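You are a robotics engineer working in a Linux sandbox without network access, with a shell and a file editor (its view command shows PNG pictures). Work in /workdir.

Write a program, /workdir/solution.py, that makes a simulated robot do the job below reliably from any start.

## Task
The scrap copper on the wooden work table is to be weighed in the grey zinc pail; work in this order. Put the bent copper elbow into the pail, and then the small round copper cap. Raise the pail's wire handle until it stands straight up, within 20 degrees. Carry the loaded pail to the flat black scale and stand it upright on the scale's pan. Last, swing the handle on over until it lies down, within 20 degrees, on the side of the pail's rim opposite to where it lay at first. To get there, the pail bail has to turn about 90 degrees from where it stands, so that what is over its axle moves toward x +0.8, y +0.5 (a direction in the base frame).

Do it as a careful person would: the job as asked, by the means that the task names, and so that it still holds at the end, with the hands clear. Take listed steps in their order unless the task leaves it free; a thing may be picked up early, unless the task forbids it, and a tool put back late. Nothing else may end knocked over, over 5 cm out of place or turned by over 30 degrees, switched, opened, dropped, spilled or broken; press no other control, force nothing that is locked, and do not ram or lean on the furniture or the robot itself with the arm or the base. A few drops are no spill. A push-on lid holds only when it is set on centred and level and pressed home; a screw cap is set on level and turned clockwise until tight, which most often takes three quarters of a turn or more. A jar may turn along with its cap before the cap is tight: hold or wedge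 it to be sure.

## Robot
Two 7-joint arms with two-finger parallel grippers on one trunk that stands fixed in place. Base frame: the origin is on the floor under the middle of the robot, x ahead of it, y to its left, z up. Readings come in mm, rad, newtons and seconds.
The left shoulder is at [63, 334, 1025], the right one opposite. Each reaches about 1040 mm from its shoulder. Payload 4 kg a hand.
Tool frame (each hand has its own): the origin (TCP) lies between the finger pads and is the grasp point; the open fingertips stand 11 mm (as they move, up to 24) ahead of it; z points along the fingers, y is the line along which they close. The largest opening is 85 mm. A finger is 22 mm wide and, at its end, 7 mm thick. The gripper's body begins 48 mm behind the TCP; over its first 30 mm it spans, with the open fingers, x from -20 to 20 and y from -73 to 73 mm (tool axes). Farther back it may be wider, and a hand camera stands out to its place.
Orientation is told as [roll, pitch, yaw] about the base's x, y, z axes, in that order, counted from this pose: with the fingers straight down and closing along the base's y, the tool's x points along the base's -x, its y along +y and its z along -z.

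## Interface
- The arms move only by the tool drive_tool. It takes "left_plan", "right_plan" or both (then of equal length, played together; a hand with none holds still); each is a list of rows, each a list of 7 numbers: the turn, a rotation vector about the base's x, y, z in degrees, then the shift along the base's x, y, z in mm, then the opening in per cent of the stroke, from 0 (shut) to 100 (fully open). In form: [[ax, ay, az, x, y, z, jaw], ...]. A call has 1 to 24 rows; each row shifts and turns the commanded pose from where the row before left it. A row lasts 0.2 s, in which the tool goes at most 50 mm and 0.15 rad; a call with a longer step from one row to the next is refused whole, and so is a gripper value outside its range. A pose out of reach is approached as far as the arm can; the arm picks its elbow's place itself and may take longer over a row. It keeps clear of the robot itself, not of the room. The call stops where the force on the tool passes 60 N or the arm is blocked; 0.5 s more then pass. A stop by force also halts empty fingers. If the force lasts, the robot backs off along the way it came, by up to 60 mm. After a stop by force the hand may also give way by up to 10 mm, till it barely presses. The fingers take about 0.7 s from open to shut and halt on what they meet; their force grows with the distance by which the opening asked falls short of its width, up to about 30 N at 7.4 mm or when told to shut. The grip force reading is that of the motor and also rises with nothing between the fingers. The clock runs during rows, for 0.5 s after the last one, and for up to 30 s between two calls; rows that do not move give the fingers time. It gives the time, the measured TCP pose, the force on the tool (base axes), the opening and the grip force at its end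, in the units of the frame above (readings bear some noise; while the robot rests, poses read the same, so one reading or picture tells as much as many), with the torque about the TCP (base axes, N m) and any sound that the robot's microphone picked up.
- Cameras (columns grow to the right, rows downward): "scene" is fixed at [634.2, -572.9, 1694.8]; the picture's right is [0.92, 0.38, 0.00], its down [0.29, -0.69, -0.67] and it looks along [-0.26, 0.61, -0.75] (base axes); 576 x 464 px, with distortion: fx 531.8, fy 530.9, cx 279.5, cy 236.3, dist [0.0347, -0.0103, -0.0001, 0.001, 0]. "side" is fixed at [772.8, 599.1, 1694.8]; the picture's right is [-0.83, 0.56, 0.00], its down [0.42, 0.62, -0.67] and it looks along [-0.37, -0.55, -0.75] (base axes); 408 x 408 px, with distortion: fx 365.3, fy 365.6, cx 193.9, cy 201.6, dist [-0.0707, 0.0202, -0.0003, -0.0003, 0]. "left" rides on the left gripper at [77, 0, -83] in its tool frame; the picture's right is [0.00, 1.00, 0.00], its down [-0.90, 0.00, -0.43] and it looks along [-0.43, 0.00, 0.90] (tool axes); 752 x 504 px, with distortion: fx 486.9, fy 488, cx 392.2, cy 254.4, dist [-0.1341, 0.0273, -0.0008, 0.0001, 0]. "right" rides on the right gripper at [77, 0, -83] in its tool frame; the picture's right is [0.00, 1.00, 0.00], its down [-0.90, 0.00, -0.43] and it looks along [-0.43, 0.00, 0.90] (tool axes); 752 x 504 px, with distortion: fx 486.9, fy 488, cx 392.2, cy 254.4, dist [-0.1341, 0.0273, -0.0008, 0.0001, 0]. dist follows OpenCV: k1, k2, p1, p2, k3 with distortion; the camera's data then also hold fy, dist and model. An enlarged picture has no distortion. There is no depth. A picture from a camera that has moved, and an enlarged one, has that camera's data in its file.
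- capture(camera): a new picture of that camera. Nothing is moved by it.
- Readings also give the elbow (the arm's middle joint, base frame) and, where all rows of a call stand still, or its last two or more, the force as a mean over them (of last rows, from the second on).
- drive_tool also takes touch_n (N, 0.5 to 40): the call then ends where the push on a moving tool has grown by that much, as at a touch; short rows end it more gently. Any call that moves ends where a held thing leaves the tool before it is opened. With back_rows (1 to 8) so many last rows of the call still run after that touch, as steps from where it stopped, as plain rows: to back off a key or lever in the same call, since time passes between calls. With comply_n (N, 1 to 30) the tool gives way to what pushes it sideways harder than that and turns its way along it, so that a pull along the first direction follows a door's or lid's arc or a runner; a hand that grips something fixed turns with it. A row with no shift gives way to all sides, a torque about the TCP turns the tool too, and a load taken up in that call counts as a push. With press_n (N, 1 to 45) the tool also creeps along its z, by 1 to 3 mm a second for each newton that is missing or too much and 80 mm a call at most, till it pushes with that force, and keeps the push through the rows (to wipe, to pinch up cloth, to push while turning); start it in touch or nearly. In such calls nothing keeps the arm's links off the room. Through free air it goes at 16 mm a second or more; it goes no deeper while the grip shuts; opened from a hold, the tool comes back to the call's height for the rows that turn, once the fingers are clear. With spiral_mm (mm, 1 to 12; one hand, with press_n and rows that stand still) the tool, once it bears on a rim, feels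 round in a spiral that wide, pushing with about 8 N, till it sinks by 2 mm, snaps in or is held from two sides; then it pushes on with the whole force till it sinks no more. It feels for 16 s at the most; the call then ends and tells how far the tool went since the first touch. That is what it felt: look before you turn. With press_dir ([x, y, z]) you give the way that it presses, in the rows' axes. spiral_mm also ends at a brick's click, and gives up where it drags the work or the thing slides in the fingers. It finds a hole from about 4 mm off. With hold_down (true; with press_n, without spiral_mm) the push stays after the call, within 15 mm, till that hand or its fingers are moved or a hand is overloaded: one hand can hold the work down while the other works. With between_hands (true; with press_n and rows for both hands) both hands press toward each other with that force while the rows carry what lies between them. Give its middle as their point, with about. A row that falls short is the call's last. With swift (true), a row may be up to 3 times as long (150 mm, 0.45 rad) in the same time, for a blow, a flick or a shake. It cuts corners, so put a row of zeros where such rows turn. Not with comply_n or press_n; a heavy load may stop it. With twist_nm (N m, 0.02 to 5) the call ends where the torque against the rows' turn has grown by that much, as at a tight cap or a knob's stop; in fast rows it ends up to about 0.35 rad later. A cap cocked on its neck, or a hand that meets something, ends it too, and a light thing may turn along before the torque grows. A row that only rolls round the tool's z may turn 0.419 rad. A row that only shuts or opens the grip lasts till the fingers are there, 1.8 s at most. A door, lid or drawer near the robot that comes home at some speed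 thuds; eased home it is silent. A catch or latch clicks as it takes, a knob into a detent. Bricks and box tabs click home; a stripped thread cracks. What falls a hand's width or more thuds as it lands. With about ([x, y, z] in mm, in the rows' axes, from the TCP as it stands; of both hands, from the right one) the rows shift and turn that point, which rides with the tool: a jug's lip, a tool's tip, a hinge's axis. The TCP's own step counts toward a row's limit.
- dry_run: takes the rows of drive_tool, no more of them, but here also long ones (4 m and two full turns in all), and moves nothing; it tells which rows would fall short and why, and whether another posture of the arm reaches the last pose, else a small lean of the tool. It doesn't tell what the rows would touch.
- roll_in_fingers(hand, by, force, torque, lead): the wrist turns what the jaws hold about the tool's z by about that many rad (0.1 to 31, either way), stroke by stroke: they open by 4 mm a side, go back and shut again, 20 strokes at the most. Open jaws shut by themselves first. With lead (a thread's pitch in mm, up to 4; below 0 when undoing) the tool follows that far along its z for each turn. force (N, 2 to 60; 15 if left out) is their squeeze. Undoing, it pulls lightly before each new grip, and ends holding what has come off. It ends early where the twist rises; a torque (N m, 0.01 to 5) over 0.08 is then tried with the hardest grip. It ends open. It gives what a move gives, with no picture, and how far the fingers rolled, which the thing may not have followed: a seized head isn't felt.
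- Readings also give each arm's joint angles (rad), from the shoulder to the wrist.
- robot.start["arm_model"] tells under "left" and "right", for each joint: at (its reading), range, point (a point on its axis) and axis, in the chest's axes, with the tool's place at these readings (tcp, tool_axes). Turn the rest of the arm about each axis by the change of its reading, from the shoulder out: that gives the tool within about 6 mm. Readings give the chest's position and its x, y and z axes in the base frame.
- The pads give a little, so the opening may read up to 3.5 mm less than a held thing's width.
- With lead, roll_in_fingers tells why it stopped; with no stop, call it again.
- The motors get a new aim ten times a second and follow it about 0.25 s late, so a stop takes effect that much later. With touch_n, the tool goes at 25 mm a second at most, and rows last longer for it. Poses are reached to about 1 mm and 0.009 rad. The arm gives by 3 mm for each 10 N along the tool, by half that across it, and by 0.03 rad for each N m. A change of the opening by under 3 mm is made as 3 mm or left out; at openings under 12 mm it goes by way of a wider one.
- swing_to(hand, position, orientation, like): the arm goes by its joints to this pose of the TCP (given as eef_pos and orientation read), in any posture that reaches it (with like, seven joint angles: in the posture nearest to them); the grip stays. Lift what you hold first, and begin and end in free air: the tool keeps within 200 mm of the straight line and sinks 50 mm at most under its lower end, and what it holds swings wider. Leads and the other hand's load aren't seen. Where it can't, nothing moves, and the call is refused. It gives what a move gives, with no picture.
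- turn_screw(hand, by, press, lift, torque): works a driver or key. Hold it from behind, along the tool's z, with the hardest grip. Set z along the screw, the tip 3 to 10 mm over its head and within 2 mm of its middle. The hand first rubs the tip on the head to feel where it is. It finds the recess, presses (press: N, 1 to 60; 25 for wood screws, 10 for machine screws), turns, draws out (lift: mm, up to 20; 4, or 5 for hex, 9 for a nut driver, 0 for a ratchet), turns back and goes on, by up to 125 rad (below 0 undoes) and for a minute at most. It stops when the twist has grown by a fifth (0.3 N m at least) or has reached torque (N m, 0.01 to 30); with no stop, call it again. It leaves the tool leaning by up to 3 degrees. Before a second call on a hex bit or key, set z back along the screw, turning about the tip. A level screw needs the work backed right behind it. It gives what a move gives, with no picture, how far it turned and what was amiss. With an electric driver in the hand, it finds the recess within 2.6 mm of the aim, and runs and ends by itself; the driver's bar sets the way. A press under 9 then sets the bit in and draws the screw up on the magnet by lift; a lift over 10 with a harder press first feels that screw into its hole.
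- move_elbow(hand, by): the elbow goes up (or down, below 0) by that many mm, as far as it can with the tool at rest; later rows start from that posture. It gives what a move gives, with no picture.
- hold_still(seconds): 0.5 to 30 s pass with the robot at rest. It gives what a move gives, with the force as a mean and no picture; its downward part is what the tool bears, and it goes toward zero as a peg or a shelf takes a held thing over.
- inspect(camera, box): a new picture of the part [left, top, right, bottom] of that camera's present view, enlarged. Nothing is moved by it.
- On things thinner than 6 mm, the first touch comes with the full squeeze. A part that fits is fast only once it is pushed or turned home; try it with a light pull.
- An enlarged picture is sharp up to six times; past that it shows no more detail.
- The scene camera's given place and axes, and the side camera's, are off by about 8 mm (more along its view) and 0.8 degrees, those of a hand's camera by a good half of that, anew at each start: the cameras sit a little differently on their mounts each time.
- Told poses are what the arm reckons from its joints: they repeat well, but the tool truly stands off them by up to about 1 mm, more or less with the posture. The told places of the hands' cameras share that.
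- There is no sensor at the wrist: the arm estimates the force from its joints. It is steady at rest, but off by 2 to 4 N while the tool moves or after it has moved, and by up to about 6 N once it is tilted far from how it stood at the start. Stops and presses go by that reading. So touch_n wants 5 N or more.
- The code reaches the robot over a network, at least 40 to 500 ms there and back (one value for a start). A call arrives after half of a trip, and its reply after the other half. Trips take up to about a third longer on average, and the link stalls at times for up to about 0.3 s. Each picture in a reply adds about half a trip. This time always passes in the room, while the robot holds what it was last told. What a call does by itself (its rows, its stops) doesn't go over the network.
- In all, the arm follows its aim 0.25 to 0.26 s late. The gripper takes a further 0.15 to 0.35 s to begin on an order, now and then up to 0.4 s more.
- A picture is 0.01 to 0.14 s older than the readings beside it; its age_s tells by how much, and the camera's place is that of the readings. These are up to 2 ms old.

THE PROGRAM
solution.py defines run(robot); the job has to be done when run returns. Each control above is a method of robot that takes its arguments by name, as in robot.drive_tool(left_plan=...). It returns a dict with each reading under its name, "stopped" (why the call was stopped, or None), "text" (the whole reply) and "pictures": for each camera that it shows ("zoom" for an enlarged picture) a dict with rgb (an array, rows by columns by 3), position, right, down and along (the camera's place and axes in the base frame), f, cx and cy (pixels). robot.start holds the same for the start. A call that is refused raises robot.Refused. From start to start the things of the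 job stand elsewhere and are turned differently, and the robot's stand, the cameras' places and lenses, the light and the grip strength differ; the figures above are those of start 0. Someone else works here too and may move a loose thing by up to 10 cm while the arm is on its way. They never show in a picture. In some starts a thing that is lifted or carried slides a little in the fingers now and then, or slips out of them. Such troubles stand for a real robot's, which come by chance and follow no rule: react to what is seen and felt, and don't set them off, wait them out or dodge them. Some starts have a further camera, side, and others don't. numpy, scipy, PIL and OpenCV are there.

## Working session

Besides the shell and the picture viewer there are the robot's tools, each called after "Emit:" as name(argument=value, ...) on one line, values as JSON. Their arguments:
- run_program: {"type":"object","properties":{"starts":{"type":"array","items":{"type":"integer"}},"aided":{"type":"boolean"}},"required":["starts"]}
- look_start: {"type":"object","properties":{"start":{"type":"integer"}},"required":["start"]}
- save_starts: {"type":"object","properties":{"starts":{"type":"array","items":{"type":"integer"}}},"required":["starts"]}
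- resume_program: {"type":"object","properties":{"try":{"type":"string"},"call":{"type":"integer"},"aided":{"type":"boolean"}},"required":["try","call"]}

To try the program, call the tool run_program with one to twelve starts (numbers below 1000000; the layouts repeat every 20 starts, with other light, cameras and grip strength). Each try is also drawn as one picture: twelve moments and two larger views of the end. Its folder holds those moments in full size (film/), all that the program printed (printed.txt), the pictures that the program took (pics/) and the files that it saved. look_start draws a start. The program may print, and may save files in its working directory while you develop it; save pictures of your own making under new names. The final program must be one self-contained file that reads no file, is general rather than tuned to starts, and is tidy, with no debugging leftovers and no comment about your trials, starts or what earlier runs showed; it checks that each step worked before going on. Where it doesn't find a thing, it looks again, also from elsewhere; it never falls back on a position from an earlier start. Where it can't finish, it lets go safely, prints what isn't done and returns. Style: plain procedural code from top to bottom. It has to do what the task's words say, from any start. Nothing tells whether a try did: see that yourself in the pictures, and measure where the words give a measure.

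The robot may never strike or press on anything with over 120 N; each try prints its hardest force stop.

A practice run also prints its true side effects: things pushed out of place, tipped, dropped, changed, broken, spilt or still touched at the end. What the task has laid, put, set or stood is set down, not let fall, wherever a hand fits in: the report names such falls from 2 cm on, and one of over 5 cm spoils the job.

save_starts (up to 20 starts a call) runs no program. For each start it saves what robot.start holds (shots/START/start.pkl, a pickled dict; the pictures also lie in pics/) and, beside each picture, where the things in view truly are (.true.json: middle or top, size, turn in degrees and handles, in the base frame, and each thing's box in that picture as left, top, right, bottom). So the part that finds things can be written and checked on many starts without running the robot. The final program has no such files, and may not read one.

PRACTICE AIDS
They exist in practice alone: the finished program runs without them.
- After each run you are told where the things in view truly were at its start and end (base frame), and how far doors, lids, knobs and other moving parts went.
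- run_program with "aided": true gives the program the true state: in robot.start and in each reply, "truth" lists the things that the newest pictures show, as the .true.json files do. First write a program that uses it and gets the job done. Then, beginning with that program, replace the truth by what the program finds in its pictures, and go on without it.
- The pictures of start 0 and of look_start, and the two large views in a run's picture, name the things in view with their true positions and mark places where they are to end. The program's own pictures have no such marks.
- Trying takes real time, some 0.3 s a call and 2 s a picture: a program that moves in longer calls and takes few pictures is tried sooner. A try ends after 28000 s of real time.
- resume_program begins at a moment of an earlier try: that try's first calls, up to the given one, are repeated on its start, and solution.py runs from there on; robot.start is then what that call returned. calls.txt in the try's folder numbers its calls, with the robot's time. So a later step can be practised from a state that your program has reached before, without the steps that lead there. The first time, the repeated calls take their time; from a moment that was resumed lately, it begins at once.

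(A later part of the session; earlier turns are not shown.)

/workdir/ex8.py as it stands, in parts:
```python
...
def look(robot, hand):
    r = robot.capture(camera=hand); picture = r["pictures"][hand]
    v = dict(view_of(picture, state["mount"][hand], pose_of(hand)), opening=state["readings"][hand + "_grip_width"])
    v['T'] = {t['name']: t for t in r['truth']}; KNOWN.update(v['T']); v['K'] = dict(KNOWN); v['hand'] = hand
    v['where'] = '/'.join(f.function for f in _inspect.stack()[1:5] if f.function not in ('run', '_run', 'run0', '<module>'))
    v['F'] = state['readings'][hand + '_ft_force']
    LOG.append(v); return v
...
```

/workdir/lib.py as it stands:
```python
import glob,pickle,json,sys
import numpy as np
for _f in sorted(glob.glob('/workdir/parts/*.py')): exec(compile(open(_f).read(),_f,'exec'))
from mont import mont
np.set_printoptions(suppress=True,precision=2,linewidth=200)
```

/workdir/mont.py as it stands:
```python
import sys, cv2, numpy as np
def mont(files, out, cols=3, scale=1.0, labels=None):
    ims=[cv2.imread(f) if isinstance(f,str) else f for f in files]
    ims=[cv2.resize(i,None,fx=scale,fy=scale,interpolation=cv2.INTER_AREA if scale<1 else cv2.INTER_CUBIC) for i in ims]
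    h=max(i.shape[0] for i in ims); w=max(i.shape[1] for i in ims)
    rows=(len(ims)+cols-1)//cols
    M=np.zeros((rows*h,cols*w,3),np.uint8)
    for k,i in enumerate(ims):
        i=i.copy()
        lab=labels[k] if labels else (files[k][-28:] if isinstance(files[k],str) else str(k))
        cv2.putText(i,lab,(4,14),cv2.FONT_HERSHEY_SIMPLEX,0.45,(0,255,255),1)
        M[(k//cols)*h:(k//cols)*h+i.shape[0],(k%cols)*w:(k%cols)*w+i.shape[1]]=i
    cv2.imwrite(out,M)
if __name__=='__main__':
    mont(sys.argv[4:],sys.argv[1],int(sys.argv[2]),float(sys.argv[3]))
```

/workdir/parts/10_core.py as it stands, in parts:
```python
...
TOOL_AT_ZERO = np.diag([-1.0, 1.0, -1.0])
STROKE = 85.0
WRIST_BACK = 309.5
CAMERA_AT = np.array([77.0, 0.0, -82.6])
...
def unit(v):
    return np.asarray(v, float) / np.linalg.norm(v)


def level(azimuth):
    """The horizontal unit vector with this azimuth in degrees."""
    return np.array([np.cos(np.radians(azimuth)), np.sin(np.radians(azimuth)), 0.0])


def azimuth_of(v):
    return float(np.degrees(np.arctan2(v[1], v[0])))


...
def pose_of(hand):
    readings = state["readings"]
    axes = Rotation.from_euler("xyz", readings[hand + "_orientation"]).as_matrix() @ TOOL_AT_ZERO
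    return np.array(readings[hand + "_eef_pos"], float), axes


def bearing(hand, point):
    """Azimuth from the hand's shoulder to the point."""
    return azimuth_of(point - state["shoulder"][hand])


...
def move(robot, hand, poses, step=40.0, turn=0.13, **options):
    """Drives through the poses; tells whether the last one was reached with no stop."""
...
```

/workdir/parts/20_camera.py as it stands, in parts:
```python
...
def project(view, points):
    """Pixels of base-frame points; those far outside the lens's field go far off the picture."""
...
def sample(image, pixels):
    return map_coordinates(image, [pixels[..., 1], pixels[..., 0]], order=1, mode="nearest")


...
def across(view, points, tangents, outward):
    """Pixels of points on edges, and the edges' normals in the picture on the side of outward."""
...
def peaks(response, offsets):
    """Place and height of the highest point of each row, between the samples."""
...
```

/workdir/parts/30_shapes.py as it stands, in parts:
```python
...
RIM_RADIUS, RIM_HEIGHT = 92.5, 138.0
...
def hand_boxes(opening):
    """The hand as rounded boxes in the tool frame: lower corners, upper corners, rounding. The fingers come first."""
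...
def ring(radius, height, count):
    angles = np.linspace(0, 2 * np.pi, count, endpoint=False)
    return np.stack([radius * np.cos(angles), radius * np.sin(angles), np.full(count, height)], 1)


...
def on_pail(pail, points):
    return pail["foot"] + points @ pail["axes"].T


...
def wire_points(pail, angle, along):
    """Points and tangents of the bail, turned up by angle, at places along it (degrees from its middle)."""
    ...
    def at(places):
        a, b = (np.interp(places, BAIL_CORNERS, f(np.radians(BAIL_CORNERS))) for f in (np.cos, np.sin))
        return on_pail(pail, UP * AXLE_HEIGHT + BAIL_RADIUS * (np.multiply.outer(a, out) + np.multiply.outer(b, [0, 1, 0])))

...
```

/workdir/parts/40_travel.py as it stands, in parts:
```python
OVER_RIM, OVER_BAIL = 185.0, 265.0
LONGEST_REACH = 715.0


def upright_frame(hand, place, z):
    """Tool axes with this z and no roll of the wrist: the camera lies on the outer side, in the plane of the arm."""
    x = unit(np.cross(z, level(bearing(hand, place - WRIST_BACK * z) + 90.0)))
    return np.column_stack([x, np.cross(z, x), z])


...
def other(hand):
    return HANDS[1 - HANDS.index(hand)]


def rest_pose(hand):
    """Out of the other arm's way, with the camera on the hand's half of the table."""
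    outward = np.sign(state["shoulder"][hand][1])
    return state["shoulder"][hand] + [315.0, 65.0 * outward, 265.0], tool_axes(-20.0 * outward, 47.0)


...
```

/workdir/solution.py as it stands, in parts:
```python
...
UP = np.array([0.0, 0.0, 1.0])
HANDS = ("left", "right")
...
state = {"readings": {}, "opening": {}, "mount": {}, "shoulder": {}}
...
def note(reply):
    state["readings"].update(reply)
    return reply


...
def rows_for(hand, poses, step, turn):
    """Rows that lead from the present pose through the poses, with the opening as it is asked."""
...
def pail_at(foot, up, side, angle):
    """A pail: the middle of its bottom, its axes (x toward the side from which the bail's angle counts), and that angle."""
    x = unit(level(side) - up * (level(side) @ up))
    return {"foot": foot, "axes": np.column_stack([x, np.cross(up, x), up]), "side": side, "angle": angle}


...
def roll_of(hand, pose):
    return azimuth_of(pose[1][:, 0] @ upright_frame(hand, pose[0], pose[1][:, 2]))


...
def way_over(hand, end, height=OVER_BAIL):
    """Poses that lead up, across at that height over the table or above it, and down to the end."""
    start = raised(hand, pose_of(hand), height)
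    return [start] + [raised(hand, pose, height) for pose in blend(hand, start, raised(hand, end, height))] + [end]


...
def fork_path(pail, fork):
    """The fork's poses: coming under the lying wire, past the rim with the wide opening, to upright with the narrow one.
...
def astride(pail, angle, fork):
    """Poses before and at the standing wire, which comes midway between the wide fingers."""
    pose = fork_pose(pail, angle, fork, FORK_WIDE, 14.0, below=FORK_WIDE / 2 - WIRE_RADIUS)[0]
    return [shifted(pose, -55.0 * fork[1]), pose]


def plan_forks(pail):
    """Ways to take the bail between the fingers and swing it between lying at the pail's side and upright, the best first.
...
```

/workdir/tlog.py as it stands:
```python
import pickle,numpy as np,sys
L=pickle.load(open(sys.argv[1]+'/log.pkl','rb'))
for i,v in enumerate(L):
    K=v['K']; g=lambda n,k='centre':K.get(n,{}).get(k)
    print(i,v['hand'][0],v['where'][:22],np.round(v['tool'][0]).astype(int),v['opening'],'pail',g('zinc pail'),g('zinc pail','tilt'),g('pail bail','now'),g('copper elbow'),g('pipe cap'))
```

Emit:
run_program(starts=[5], aided=true)

```text
start 5: the program ran to its end; ended at 13 s after 7 calls; force stops 0; side effects: none; picture: runs/013_start5/film.png
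truly, at the start (base frame, mm): copper elbow middle [473.0, -80.0, 869.0], turned -62.0 degrees; zinc pail middle [636.0, -243.0, 930.0], turned -95.0 degrees; pipe cap middle [566.0, 325.0, 867.0], turned -106.0 degrees; pail bail middle [697.0, -248.0, 986.0], turned to -0.0 degrees (shut 0.0, open 180.0); kitchen scale pan top [638.0, -30.0, 878.0], turned -90.0 degrees; kitchen scale tare button middle [534.0, -85.0, 879.0], slid to -0.0 (shut 0.0, open 2.0)
truly, at the end (base frame, mm): copper elbow middle [473.0, -80.0, 869.0], turned -62.0 degrees; zinc pail middle [636.0, -243.0, 930.0], turned -95.0 degrees; pipe cap middle [566.0, 325.0, 867.0], turned -106.0 degrees; pail bail middle [697.0, -248.0, 986.0], turned to -0.0 degrees (shut 0.0, open 180.0); kitchen scale pan top [638.0, -30.0, 878.0], turned -90.0 degrees; spin dryer lid middle [780.0, 370.0, 1207.0], turned to -0.0 degrees (shut 0.0, open 95.0); spin button middle [631.0, 330.0, 948.0], slid to -0.0 (shut 0.0, open 3.0)
truly, parts that move: pail bail turns from 0 (shut) to 180 (open) degrees: -0 at the start, -0 to -0 on the way, -0 at the end; kitchen scale tare button slides from 0 (shut) to 2 (open) mm: -0 at the start, -0 to -0 on the way, -0 at the end; spin button slides from 0 (shut) to 3 (open) mm: -0 at the start, -0 to -0 on the way, -0 at the end; spin dryer lid turns from 0 (shut) to 95 (open) degrees: -0 at the start, -0 to -0 on the way, -0 at the end
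[((379, -400, 1290), -67), ((614, -470, 1174), -63), ((656, -398, 1043), -45), ((683, -351, 1018), -31), ((675, -335, 1002), -29), ((670, -330, 1015), -37)]
every row is in reach
[((379, -400, 1290), -67), ((466, -427, 1253), -8), ((554, -454, 1216), 51), ((641, -481, 1179), 111), ((676, -406, 1040), 121), ((691, -354, 1015), 130)]
every row is in reach
[((379, -400, 1290), -67), ((629, -436, 1167), -54), ((658, -387, 1057), -44), ((683, -344, 1022), -35), ((676, -332, 1003), -33), ((671, -326, 1016), -39)]
every row is in reach
```

```bash
cd /workdir && sed -n 40,47p runs/012_start5/calls.txt; cat > ex9.py <<'EOF'
def run(robot):
    note(robot.start); state['table']=860.
    for h,s in(('left',1),('right',-1)): state['shoulder'][h]=np.array([63,334.*s,1025]); state['opening'][h]=85
    note(robot.hold_still(seconds=0.5))
    for h in HANDS: print(state['readings'][h+'_joint angles'],state['readings'][h+'_elbow'])
    pail=pail_at(np.array([636,-243,860.]),UP,-5,0)
    for hand,fork in plan_forks(pail)[:3]:
        entry, low, high, _ = fork_path(pail, fork); top = astride(pail, 90.0, fork)
        path = entry + low[1::2] + high[::2] + top[:1]
        P=way_over(hand, path[0]) + path[1:]
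        print([(tuple(np.round(p[0]).astype(int).tolist()),round(roll_of(hand,p))) for p in P[:6]])
        print(robot.dry_run(**{hand + "_plan": rows_for(hand, P, np.inf, np.inf)})['text'][:900])
EOF
cat parts/*.py ex9.py > solution.py
```

```text
40 76.4 s drive_tool
41 79.2 s drive_tool
42 82.2 s drive_tool
43 82.3 s capture
44 85.0 s drive_tool
45 85.1 s capture
46 85.3 s dry_run
47 85.5 s dry_run
```

Emit:
resume_program(try="012_start5", call=44, aided=true)

```text
start 5: the program ran to its end; ended at 87 s after 4 calls; force stops 0; side effects: none; picture: runs/014_start5/film.png
truly, at the start (base frame, mm): copper elbow middle [473.0, -80.0, 869.0], turned -62.0 degrees; zinc pail middle [636.0, -243.0, 930.0], turned -95.0 degrees; pipe cap middle [566.0, 325.0, 867.0], turned -106.0 degrees; pail bail middle [697.0, -248.0, 986.0], turned to -0.0 degrees (shut 0.0, open 180.0); kitchen scale pan top [638.0, -30.0, 878.0], turned -90.0 degrees; kitchen scale tare button middle [534.0, -85.0, 879.0], slid to -0.0 (shut 0.0, open 2.0)
truly, at the end (base frame, mm): copper elbow middle [645.0, -212.0, 873.0], turned -14.0 degrees; zinc pail middle [636.0, -243.0, 930.0], turned -95.0 degrees; pipe cap middle [661.0, -259.0, 871.0], turned 178.0 degrees; pail bail middle [697.0, -248.0, 986.0], turned to -0.0 degrees (shut 0.0, open 180.0); kitchen scale pan top [638.0, -30.0, 878.0], turned -90.0 degrees; filter flush valve middle [826.0, -254.0, 1210.0], turned to 0.0 degrees (shut 0.0, open 90.0); main water valve middle [826.0, -450.0, 1160.0], turned to 90.0 degrees (shut 0.0, open 90.0); kitchen scale tare button middle [534.0, -85.0, 879.0], slid to -0.0 (shut 0.0, open 2.0); spin dryer lid middle [780.0, 370.0, 1207.0], turned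 to -0.0 degrees (shut 0.0, open 95.0); kitchen scale middle [620.0, -30.0, 869.0], turned -90.0 degrees; spin button middle [631.0, 330.0, 948.0], slid to -0.0 (shut 0.0, open 3.0)
truly, parts that move: pail bail turns from 0 (shut) to 180 (open) degrees: -0 at the start, -0 to -0 on the way, -0 at the end; kitchen scale tare button slides from 0 (shut) to 2 (open) mm: -0 at the start, -0 to -0 on the way, -0 at the end; spin button slides from 0 (shut) to 3 (open) mm: -0 at the start, -0 to -0 on the way, -0 at the end; spin dryer lid turns from 0 (shut) to 95 (open) degrees: -0 at the start, -0 to -0 on the way, -0 at the end; filter flush valve turns from 0 (shut) to 90 (open) degrees: 0 at the start, 0 to 0 on the way, 0 at the end; main water valve turns from 0 (shut) to 90 (open) degrees: 90 at the start, 90 to 90 on the way, 90 at the end; dehumidifier switch turns from 0 (shut) to 50 (open) degrees: -0 at the start, -0 to -0 on the way, -0 at the end; tester switch slides from 0 (shut) to 12 (open) mm: 0 at the start, 0 to 0 on the way, 0 at the end
[0.049, -0.412, 0.51, 1.644, -0.396, 1.288, 0.84] [-104.9, 343.9, 1412.0]
[-2.377, -0.438, -1.676, 1.325, -0.89, 1.487, 0.333] [184.0, -193.0, 1402.9]
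[((580, -298, 1188), 13), ((597, -384, 1181), -25), ((614, -470, 1174), -63), ((656, -398, 1043), -45), ((683, -351, 1018), -31), ((675, -335, 1002), -29)]
right hand would fall short: row 3, 4, 5, 6, 7, 13 (row 3: joint 1, 6 at its end (1 is at the shoulder); short by 71.0 mm and 0.297 rad; another posture of the arm reaches the last pose)
[((580, -298, 1188), 13), ((610, -390, 1183), 62), ((641, -481, 1179), 111), ((676, -406, 1040), 121), ((691, -354, 1015), 130), ((681, -336, 1002), 132)]
right hand would fall short: row 2, 3, 4, 5, 6, 7, 8, 9, 10, 11, 12, 13 (row 2: joint 1, 6 at its end (1 is at the shoulder); short by 10.0 mm and 0.14 rad; another posture of the arm reaches the last pose)
[((580, -298, 1188), 13), ((605, -367, 1177), -21), ((629, -436, 1167), -54), ((658, -387, 1057), -44), ((683, -344, 1022), -35), ((676, -332, 1003), -33)]
right hand would fall short: row 3, 4, 5 (row 3: joint 1, 6 at its end (1 is at the shoulder); short by 45.0 mm and 0.192 rad; another posture of the arm reaches the last pose)
```

```bash
cd /workdir
python - <<'EOF'
s=open('parts/40_travel.py').read()
s=s[:s.index('def rest_pose(')]+'''def camera_pose(hand, eye, target):
    """The pose in which the hand's camera stands at eye and has the target a little above the middle of its picture."""
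    axes = upright_frame(hand, eye, unit(target - eye)) @ Rotation.from_euler("y", 22.0, degrees=True).as_matrix()
    return eye - axes @ CAMERA_AT, axes


def rest_pose(hand):
    """High and out of the other arm's way, with the camera on the hand's half of the table."""
    shoulder = state["shoulder"][hand]
    outward = np.sign(shoulder[1])
    return camera_pose(hand, shoulder + [490.0, 65.0 * outward, 450.0], shoulder + [590.0, -95.0 * outward, -165.0])


def rest(robot, hands=HANDS):
    """Takes the hands to their rest poses, and their arms back to the plain posture with the elbow up."""
    for hand in hands:
        place, axes = rest_pose(hand)
        if np.linalg.norm(pose_of(hand)[0] - place) > 10.0:
            there = move(robot, hand, way_over(hand, (place, axes)))
            if not there or np.abs(np.subtract(state["readings"][hand + "_joint angles"], PLAIN_POSTURE)).max() > 0.9:
                orientation = Rotation.from_matrix(axes @ TOOL_AT_ZERO).as_euler("xyz")
                note(robot.swing_to(hand=hand, position=place.tolist(), orientation=orientation.tolist(), like=PLAIN_POSTURE))


def go(robot, hand, end, height=OVER_BAIL):
    """Takes the hand to a pose, once the other one is out of the way; tells whether it got there."""
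    rest(robot, [other(hand)])
    return move(robot, hand, way_over(hand, end, height))


def watch(robot, target, height, aside=0.0):
    """A view of the target by the nearer hand, with the camera that high above it and that far to one side."""
    hand = min(HANDS, key=lambda hand: np.linalg.norm(target - state["shoulder"][hand]) + 60.0 * (hand == "left"))
    toward, distance = bearing(hand, target), np.linalg.norm((target - state["shoulder"][hand])[:2])
    out = np.clip(560.0 - distance, -40.0, 60.0) - max(distance - 700.0, 0.0)
    state["opening"][hand] = STROKE
    go(robot, hand, camera_pose(hand, target + UP * height + level(toward) * out + level(toward + 90.0) * aside, target))
    return look(robot, hand)
'''
s=s.replace("LONGEST_REACH = 715.0","LONGEST_REACH = 715.0\nPLAIN_POSTURE = [0.0, 0.15, 0.0, 0.9, 0.0, 1.5, 0.0]")
open('parts/40_travel.py','w').write(s)
EOF
cat > t.py <<'EOF'
from lib import *
state['table']=860.
for h,s in(('left',1),('right',-1)): state['shoulder'][h]=np.array([63,334.*s,1025])
for h in HANDS:
    p,R=rest_pose(h); w=p-WRIST_BACK*R[:,2]-state['shoulder'][h]; print(p,R[:,2],w,np.linalg.norm(w),np.hypot(np.hypot(w[0],w[1]),w[2]-421),roll_of(h,(p,R)))
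L=pickle.load(open('runs/012_start5/log.pkl','rb'))+pickle.load(open('runs/012_start8/log.pkl','rb'))
mont([L[i]['rgb'][:,:,::-1] for i in (1,2,13,14)],'view/log.png',2,1.0)
EOF
python t.py
```

```text
[ 530.99  360.44 1371.17] [ 0.5  -0.12 -0.86] [313.31  62.45 611.82] 690.203809239381 372.1174308884427 -12.292091555441289
[ 530.99 -360.44 1371.17] [ 0.5   0.12 -0.86] [313.31 -62.45 611.82] 690.203809239381 372.1174308884427 12.29209155544128
```

View /workdir/view/log.png

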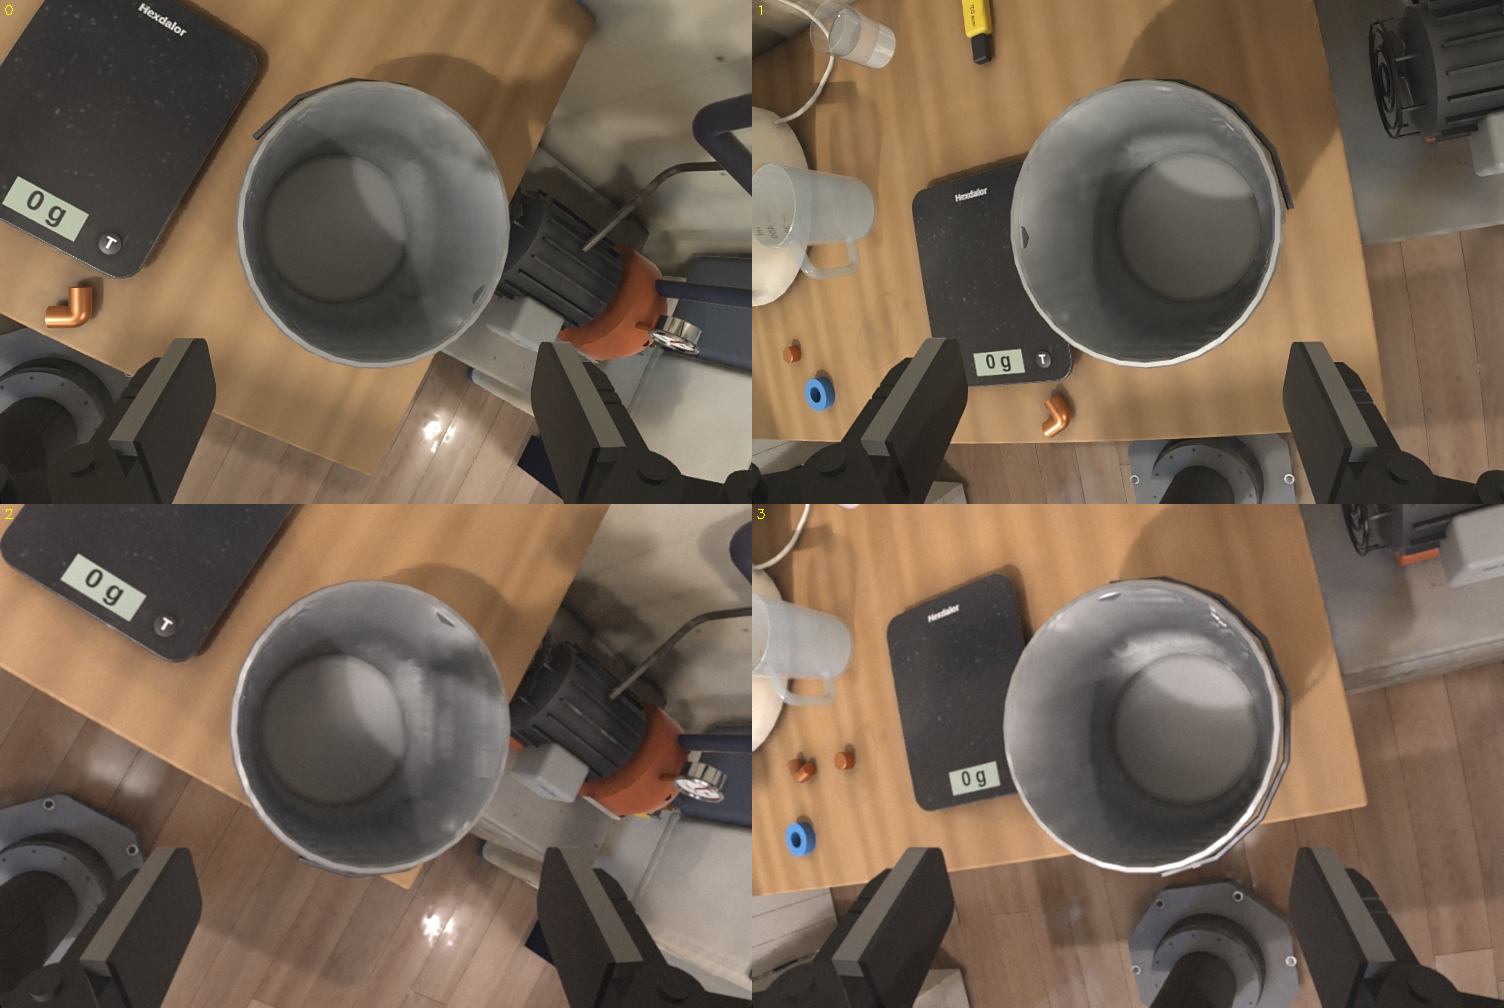

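```bash
cd /workdir && cat > parts/50_find.py <<'EOF'


TABLE_GUESS = 860.0
WORK_AREA = np.array([[330.0, -520.0], [950.0, 660.0]])


def free_part(view):
    """Mask of the picture that the hand itself does not cover."""
    if "free" not in view:
        view["free"] = np.zeros(view["rgb"].shape[:2], np.uint8)
        view["free"][4:-4, 4:-4] = 1
        low, high, _ = hand_boxes(view["opening"])
        for box in zip(low[:8] - 1.5, high[:8] + 1.5):
            corners = view["tool"][0] + np.array(list(product(*zip(*box)))) @ view["tool"][1].T
            cv2.fillConvexPoly(view["free"], cv2.convexHull(project(view, corners).astype(np.int32)), 0)
    return view["free"]


def shows(view, pixels):
    return map_coordinates(free_part(view), [pixels[..., 1], pixels[..., 0]], order=0) > 0


def log_colours(view):
    if "log" not in view:
        view["log"] = np.log(cv2.GaussianBlur(view["rgb"].astype(np.float32), (0, 0), 0.8) + 8.0)
    return view["log"]


def from_above(view, image, height, step, area=WORK_AREA):
    """The image laid onto a level plane, with rows along x and columns along y; which of it shows; and its points."""
    x, y = np.meshgrid(*(np.arange(low, high, step) for low, high in area.T), indexing="ij")
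    points = np.stack([x, y, np.full_like(x, height)], -1)
    pixels = project(view, points).astype(np.float32)
    return cv2.remap(image, pixels, None, cv2.INTER_LINEAR), cv2.remap(free_part(view), pixels, None, cv2.INTER_NEAREST), points


def best_outline(views, images, height, outlines, area=WORK_AREA):
    """Where on a level plane one of the outlines (points, their brighter sides) fits best: score, place and which one."""
    step, slopes, shown = 2.0, 0.0, 0.0
    for view, image in zip(views, images):
        flat, valid, points = from_above(view, image, height, step, area)
        valid = cv2.erode(valid, np.ones((5, 5), np.uint8)).astype(np.float32)
        slope = np.array(np.gradient(cv2.GaussianBlur(flat, (0, 0), 0.9)))
        slopes, shown = slopes + valid * slope / (np.linalg.norm(slope, axis=0) + 0.03), shown + valid
    best = (-np.inf, None, None)
    for which, (edge, brighter) in enumerate(outlines):
        half = int(np.abs(edge[:, :2]).max() / step) + 2
        kernels = np.zeros((3, 2 * half + 1, 2 * half + 1), np.float32)
        for kernel, values in zip(kernels, (brighter[:, 0], brighter[:, 1], 1.0)):
            np.add.at(kernel, tuple(np.round(edge[:, :2] / step).astype(int).T + half), values)
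        sums = [cv2.filter2D(layer, -1, kernel, borderType=cv2.BORDER_CONSTANT) for layer, kernel in zip((*slopes, shown), kernels)]
        scores = (sums[0] + sums[1]) / (0.6 * np.maximum(sums[2], 0.4 * len(views) * len(edge)) + 0.4 * len(views) * len(edge))
        if scores.max() > best[0]:
            best = (float(scores.max()), points[np.unravel_index(scores.argmax(), scores.shape)], which)
    return best


def fit_edges(views, images, edges_of, guess, spread, reaches):
    """Changes a model's numbers till its edges (points, tangents, brighter sides) lie on those of the pictures.

    Gives the numbers, and for each edge point in each view whether it shows and whether it fits.
    """
    numbers = guess
    for reach in reaches:
        offsets, marks = np.arange(-reach, reach + 0.01, 0.25), []
        for view, image in zip(views, images):
            pixels, normals = across(view, *edges_of(numbers, view))
            line = pixels[:, None] + offsets[:, None] * normals[:, None]
            rise = sample(image, line + 0.8 * normals[:, None]) - sample(image, line - 0.8 * normals[:, None])
            found, strength = peaks(np.tanh(rise / 0.25) * (1.0 - 0.3 * (offsets / reach) ** 2), offsets)
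            marks.append((pixels + found[:, None] * normals, normals, strength, shows(view, pixels)))
        places, normals, strength, shown = (np.array(column) for column in zip(*marks))
        weight = shown * np.clip(strength / 0.3, 0, 1)

        def misses(trial):
            return np.sum((np.array([project(view, edges_of(trial, view)[0]) for view in views]) - places) * normals, -1)

        numbers = least_squares(lambda trial: np.r_[(weight * misses(trial)).ravel() / (0.3 + 0.15 * reach), (trial - guess) / spread],
                                numbers, loss="cauchy", x_scale=spread, max_nfev=12).x
    return numbers, shown, shown & (np.abs(misses(numbers)) < 1.5) & (strength > 0.15)


RIM_TUBE = 2.0


def rim_edges(numbers, view):
    """The rim's outer edge as the view shows it, for the rim's middle and the slant of the pail's axis."""
    axes = pail_at(numbers[:3], unit([numbers[3], numbers[4], 1.0]), 0.0, 0.0)["axes"]
    outward = ring(1.0, 0.0, 120) @ axes.T
    points, tangents = numbers[:3] + (RIM_RADIUS - RIM_TUBE) * outward, np.cross(axes[:, 2], outward)
    aside = np.cross(tangents, view["eye"] - points)
    aside /= np.linalg.norm(aside, axis=1)[:, None]
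    return points + RIM_TUBE * aside, tangents, -aside


def find_pail(views, heights, around=None, slant=0.1):
    """The pail whose rim shows in the views with its foot near one of the heights, or None. Zinc is bluer than what is round it."""
    images = [np.ascontiguousarray(log_colours(view)[..., 2]) for view in views]
    area = WORK_AREA if around is None else around[:2] + np.array([[-250.0], [250.0]])
    circle = [(ring(RIM_RADIUS, 0.0, 240), ring(-1.0, 0.0, 240))]
    score, middle, _ = max((best_outline(views, images, height + RIM_HEIGHT, circle, area) for height in heights), key=lambda best: best[0])
    spread = np.array([10.0, 10.0, 10.0 if len(heights) > 1 else 0.1, slant, slant])
    numbers, shown, fits = fit_edges(views, images, rim_edges, np.r_[middle, 0.0, 0.0], spread, (8, 5, 3, 2))
    up = unit([numbers[3], numbers[4], 1.0])
    return dict(pail_at(numbers[:3] - RIM_HEIGHT * up, up, 0.0, 0.0), dbg=(score, shown.mean(), fits.sum() / max(shown.sum(), 1), fits.any(0).mean()))
EOF
cat > data.py <<'EOF'
from lib import *
import time,os
state['table']=860.
for h,s in(('left',1),('right',-1)): state['shoulder'][h]=np.array([63,334.*s,1025])
def logs(pat='runs/*/log.pkl'):
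    for f in sorted(glob.glob(pat)):
        L=pickle.load(open(f,'rb'))
        if isinstance(L,list):
            for v in L:
                v.pop('free',None); v.pop('log',None)
            yield f.split('/')[1],L
def tfoot(v):
    return np.array(v['K']['zinc pail']['centre'])-UP*70
def tside(v):
    b=v['K']['pail bail']; return azimuth_of(np.cross(b['axis'],UP)), b['now']
EOF
cat > t.py <<'EOF'
from data import *
E=[]
for name,L in logs():
    i=0
    while i<len(L)-1:
        if L[i]['where'].startswith('watch/study') and L[i+1]['where'].startswith('watch/study'):
            t=time.time(); p=find_pail(L[i:i+2],860+np.arange(-40,61,10.),tfoot(L[i]))
            rim=on_pail(p,UP*138)-tfoot(L[i])-UP*138; E.append(np.r_[rim,p['axes'][:2,2]*57.3])
            print(name,i,rim,p['axes'][:2,2]*57.3,np.array(p['dbg']),round(time.time()-t,2)); i+=2
        else: i+=1
print(np.median(E,0),np.std(E,0))
EOF
python t.py
```

```text
Traceback (most recent call last):
  File "/workdir/t.py", line 6, in <module>
    if L[i]['where'].startswith('watch/study') and L[i+1]['where'].startswith('watch/study'):
       ~~~~^^^^^^^^^
KeyError: 'where'
```

```bash
cd /workdir && sed -i "s/if isinstance(L,list):/if isinstance(L,list) and L and isinstance(L[0],dict) and 'where' in L[0]:/" data.py && python t.py
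```

```text
011_start0 1 [-1.77 -1.25  1.04] [-1.93 -1.12] [0.82 1.   0.92 1.  ] 0.23
011_start0 10 [-2.48 -1.17  1.49] [-2.35 -1.42] [0.82 1.   0.86 0.97] 0.21
011_start0 13 [1.11 0.13 1.16] [ 1.21 -0.01] [0.83 1.   0.91 1.  ] 0.23
011_start0 19 [-0.74  0.72  0.63] [-0.12  0.57] [0.81 1.   0.91 1.  ] 0.19
011_start0 22 [0.26 0.87 0.82] [0.2  0.77] [0.83 1.   0.98 1.  ] 0.19
012_start1 1 [-0.24  2.2   1.85] [0.78 1.63] [0.76 1.   0.92 1.  ] 0.19
012_start1 10 [-0.29  1.89  0.41] [0.99 1.8 ] [0.78 1.   0.88 1.  ] 0.19
012_start1 13 [-0.24  1.46 -0.18] [1.09 1.29] [0.78 1.   0.84 1.  ] 0.18
012_start1 19 [-0.96  0.81 -0.56] [0.65 0.59] [0.76 1.   0.86 0.97] 0.19
012_start1 22 [-0.38  0.27 -0.43] [-0.01 -0.2 ] [0.78 1.   0.87 0.98] 0.19
012_start11 1 [-0.67  1.13  0.58] [0.86 1.18] [0.86 1.   1.   1.  ] 0.18
012_start11 10 [ 0.15  0.63 -0.27] [2.67 0.1 ] [0.52 0.44 1.   0.47] 0.18
012_start11 13 [-0.54  1.9   0.98] [1.27 1.26] [0.82 1.   0.93 0.99] 0.18
012_start11 19 [-0.1   0.97  0.32] [-0.65  0.25] [0.78 1.   0.94 1.  ] 0.19
012_start11 22 [-0.2   0.04  0.58] [-0.87  0.15] [0.82 1.   0.97 1.  ] 0.19
012_start16 1 [ 0.37 -0.86  1.27] [ 1.28 -1.07] [0.84 1.   1.   1.  ] 0.2
012_start16 20 [ 0.2  -0.94  1.36] [ 1.19 -0.88] [0.84 1.   1.   1.  ] 0.19
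012_start16 23 [ 0.75 -0.09  1.5 ] [1.87 0.15] [0.81 1.   0.9  1.  ] 0.24
012_start16 29 [0.19 0.73 0.07] [-0.52 -0.62] [0.77 1.   0.93 1.  ] 0.22
012_start16 32 [0.81 1.11 0.42] [-0.75  0.28] [0.8  1.   0.97 1.  ] 0.22
012_start3 1 [1.21 1.08 0.92] [1.53 0.16] [0.84 1.   0.98 1.  ] 0.21
012_start3 10 [0.98 1.   0.8 ] [1.24 0.31] [0.85 1.   1.   1.  ] 0.21
012_start3 13 [0.82 1.86 0.66] [1.03 0.51] [0.84 1.   0.95 1.  ] 0.21
012_start3 19 [-0.43 -1.1   0.98] [-1.28  0.65] [0.77 1.   0.91 1.  ] 0.2
012_start3 22 [-0.29 -1.4   1.17] [-0.98  0.46] [0.79 1.   0.96 1.  ] 0.2
012_start5 1 [ 1.49 -0.21  1.97] [ 0.85 -1.02] [0.83 1.   0.96 1.  ] 0.2
012_start5 10 [ 1.96 -0.16  1.85] [ 1.67 -0.21] [0.84 1.   0.98 1.  ] 0.19
012_start8 1 [ 0.35 -1.05  0.46] [-0.17 -1.37] [0.84 1.   0.96 1.  ] 0.19
012_start8 10 [ 0.15 -1.    0.91] [-0.11 -1.35] [0.83 1.   0.95 1.  ] 0.21
012_start8 13 [0.28 0.13 0.68] [ 0.32 -0.42] [0.82 1.   0.95 1.  ] 0.22
012_start8 19 [ 0.1  -0.38  0.16] [-0.35 -0.74] [0.77 1.   0.93 1.  ] 0.19
012_start8 22 [ 0.06 -0.07  0.52] [-0.2 -0.1] [0.81 1.   0.95 1.  ] 0.19
[0.12 0.2  0.74 0.49 0.15] [0.87 1.02 0.63 1.12 0.87]
```

```bash
cd /workdir && cat > t.py <<'EOF'
from data import *
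E=[];S={}
for name,L in logs():
    i=0
    while i<len(L)-1:
        if L[i]['where'].startswith('watch/study') and L[i+1]['where'].startswith('watch/study'):
            t=time.time(); p=find_pail(L[i:i+2],860+np.arange(-40,61,10.),tfoot(L[i]),0.001)
            rim=on_pail(p,UP*138)-tfoot(L[i])-UP*138; E.append(np.r_[rim,p['dbg']]); i+=2
        else: i+=1
    for i,v in enumerate(L):
        if v['where'].startswith('pail_shift'):
            p=find_pail([v],[tfoot(v)[2]+0.7],tfoot(v),0.001); S.setdefault(v['where'][:20],[]).append((name,i,p['foot']-tfoot(v),np.array(p['dbg'])))
        if v['where'].startswith('carry'):
            p=find_pail([v],tfoot(v)[2]+np.arange(-20,21,5),tfoot(v),0.03); S.setdefault('carry%d'%(v['opening']<10),[]).append((name,i,p['foot']-tfoot(v),np.array(p['dbg']),p['axes'][:2,2]*57.3,v['K']['zinc pail']['tilt']))
print(np.median(E,0),np.std(E,0),np.min(E,0),np.max(E,0),sep='\n')
for k in S:
    print(k)
    for r in S[k]: print('  ',*r)
EOF
python t.py
```

```text
[0.08 0.36 0.68 0.82 1.   0.94 1.  ]
[0.71 0.83 0.63 0.06 0.1  0.05 0.09]
[-1.31 -1.49 -0.73  0.52  0.44  0.82  0.47]
[1.97 1.7  1.86 0.86 1.   1.   1.  ]
pail_shift/bring_to_
   011_start0 6 [-0.27 -1.4   0.66] [0.6 0.5 1.  0.5]
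   011_start0 9 [-1.14  0.19  0.73] [0.59 0.5  1.   0.5 ]
   012_start1 6 [-0.76 -0.38  0.72] [0.58 0.47 1.   0.47]
   012_start1 9 [-1.19  0.68  0.19] [0.58 0.48 0.97 0.47]
   012_start11 6 [-0.43 -1.03  0.67] [0.58 0.46 1.   0.46]
   012_start11 9 [-0.73  0.03 -0.12] [0.57 0.43 1.   0.43]
   012_start16 16 [ 0.05 -1.82  0.76] [0.57 0.46 1.   0.46]
   012_start16 19 [-0.18  0.05  0.67] [0.6  0.47 1.   0.47]
   012_start3 6 [-0.13 -0.61  0.7 ] [0.61 0.5  1.   0.5 ]
   012_start3 9 [ 0.35  0.47 -0.92] [0.58 0.47 1.   0.47]
   012_start5 6 [ 1.06 -0.7   1.85] [0.61 0.48 1.   0.48]
   012_start5 9 [0.82 0.49 0.66] [0.59 0.47 1.   0.47]
   012_start8 6 [-0.37 -1.12  0.7 ] [0.59 0.47 1.   0.47]
   012_start8 9 [ 0.43  0.11 -0.71] [0.59 0.49 1.   0.49]
pail_shift/swing_bai
   011_start0 12 [-0.04  3.04  0.75] [0.4  0.72 0.95 0.68]
   011_start0 21 [-1.25 -3.27  0.74] [0.67 0.84 0.91 0.77]
   012_start1 12 [-1.14  0.12  0.75] [0.54 0.86 0.76 0.65]
   012_start1 21 [-1.34  1.23 -1.3 ] [0.65 0.84 0.91 0.77]
   012_start11 12 [ 0.18 -4.74 -3.75] [0.48 0.82 0.66 0.54]
   012_start11 21 [-0.84  2.96  0.83] [0.65 0.79 0.8  0.63]
   012_start16 22 [-0.3  -0.14  1.99] [0.59 0.71 0.99 0.7 ]
   012_start16 31 [-0.08 -0.46  0.8 ] [0.66 0.83 0.84 0.7 ]
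   012_start3 12 [-0.14 -0.17  2.8 ] [0.43 0.73 1.   0.73]
   012_start3 21 [0.4  0.31 0.7 ] [0.68 0.83 0.87 0.72]
   012_start8 12 [-1.8  -0.55  1.28] [0.61 0.84 0.95 0.8 ]
   012_start8 21 [ 0.67 -1.81 -0.25] [0.68 0.85 0.95 0.81]
pail_shift/carry_pai
   011_start0 15 [ 0.2  -1.51  0.66] [0.62 0.64 0.97 0.62]
   012_start1 15 [-0.64  0.23 -1.37] [0.72 0.8  0.99 0.79]
   012_start11 15 [ 1.   -0.25  0.22] [0.62 0.57 0.99 0.57]
   012_start16 25 [-0.12  0.01 -0.08] [0.72 0.8  0.97 0.78]
   012_start3 15 [0.61 1.88 0.66] [0.69 0.74 0.98 0.72]
   012_start8 15 [0.46 0.38 0.69] [0.6  0.62 0.95 0.59]
carry1
   011_start0 16 [0.29 4.72 0.66] [0.6  0.57 0.94 0.54] [-0.35 -3.29] 1
   011_start0 17 [-1.39  6.41  0.61] [0.52 0.57 0.97 0.56] [ 0.89 -4.87] 1
   012_start1 16 [ 1.58  3.77 -0.68] [0.64 0.62 0.99 0.61] [-1.56 -2.28] 0
   012_start1 17 [-0.75  4.25 -1.88] [0.57 0.62 0.92 0.57] [ 0.11 -2.14] 1
   012_start11 16 [-0.84 -0.6   0.37] [0.58 0.52 0.98 0.51] [0.71 0.56] 1
   012_start11 17 [ 1.4   0.67 -1.  ] [0.57 0.53 0.98 0.53] [-0.3   0.31] 2
   012_start16 26 [4.91 2.86 1.35] [0.67 0.6  0.99 0.59] [-3.8  -1.84] 2
   012_start16 27 [3.69 8.45 0.62] [0.61 0.6  0.99 0.59] [-2.54 -4.63] 2
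   012_start3 16 [-1.65  6.   -1.02] [0.52 0.48 0.98 0.47] [ 0.07 -2.03] 1
   012_start3 17 [-3.59  3.32 -1.19] [0.51 0.51 0.92 0.47] [ 1.84 -0.38] 1
   012_start8 16 [-0.99 -0.14  1.04] [0.53 0.55 0.91 0.5 ] [0.64 0.45] 1
   012_start8 17 [-1.11 -6.66  1.08] [0.53 0.56 0.99 0.55] [-0.29  4.24] 2
carry0
   011_start0 18 [-2.35 -1.28  1.99] [0.67 1.   0.91 0.91] [0.69 0.4 ] 1
   012_start1 18 [-4.22  3.87  1.9 ] [0.59 0.75 0.94 0.71] [ 0.54 -0.61] 0
   012_start11 18 [-0.11  5.65 -5.16] [0.5  0.47 0.96 0.45] [0.47 1.8 ] 2
   012_start16 28 [ 4.48  0.86 -0.67] [0.69 0.76 0.96 0.72] [-1.85 -0.45] 2
   012_start3 18 [1.24 0.28 4.77] [0.64 0.67 1.   0.67] [ 0.37 -0.04] 1
   012_start8 18 [-0.38  5.88  4.59] [0.56 0.48 0.98 0.47] [-1.88 -0.39] 2
```

```bash
cd /workdir && cat > t.py <<'EOF'
from data import *
ims=[]
for name,idx in (('012_start5',2),('012_start8',2),('012_start8',13),('012_start3',22)):
    L=pickle.load(open(f'runs/{name}/log.pkl','rb')); i=idx if L[idx+1]['where']==L[idx]['where'] else idx-1
    p=find_pail(L[i:i+2],860+np.arange(-40,61,10.),tfoot(L[i]),0.001); v=L[idx]
    side,now=tside(v); p=pail_at(p['foot'],UP,side,now)
    c=project(v,on_pail(p,UP*138)).astype(int); x0,y0=max(c[0]-175,0),max(c[1]-175,0)
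    im=cv2.resize(v['rgb'][y0:y0+350,x0:x0+350,::-1],None,fx=2.2,fy=2.2,interpolation=cv2.INTER_CUBIC)
    w,t=wire_points(p,now,np.arange(-90,90.1,5.625))
    for q in project(v,w): cv2.circle(im,tuple(((q-[x0,y0]+0.5)*2.2-0.5).round().astype(int)),1,(0,0,255),-1)
    ims.append(im)
mont(ims,'view/log.png',2,1.0)
EOF
python t.py
```

```text
(no output)
```

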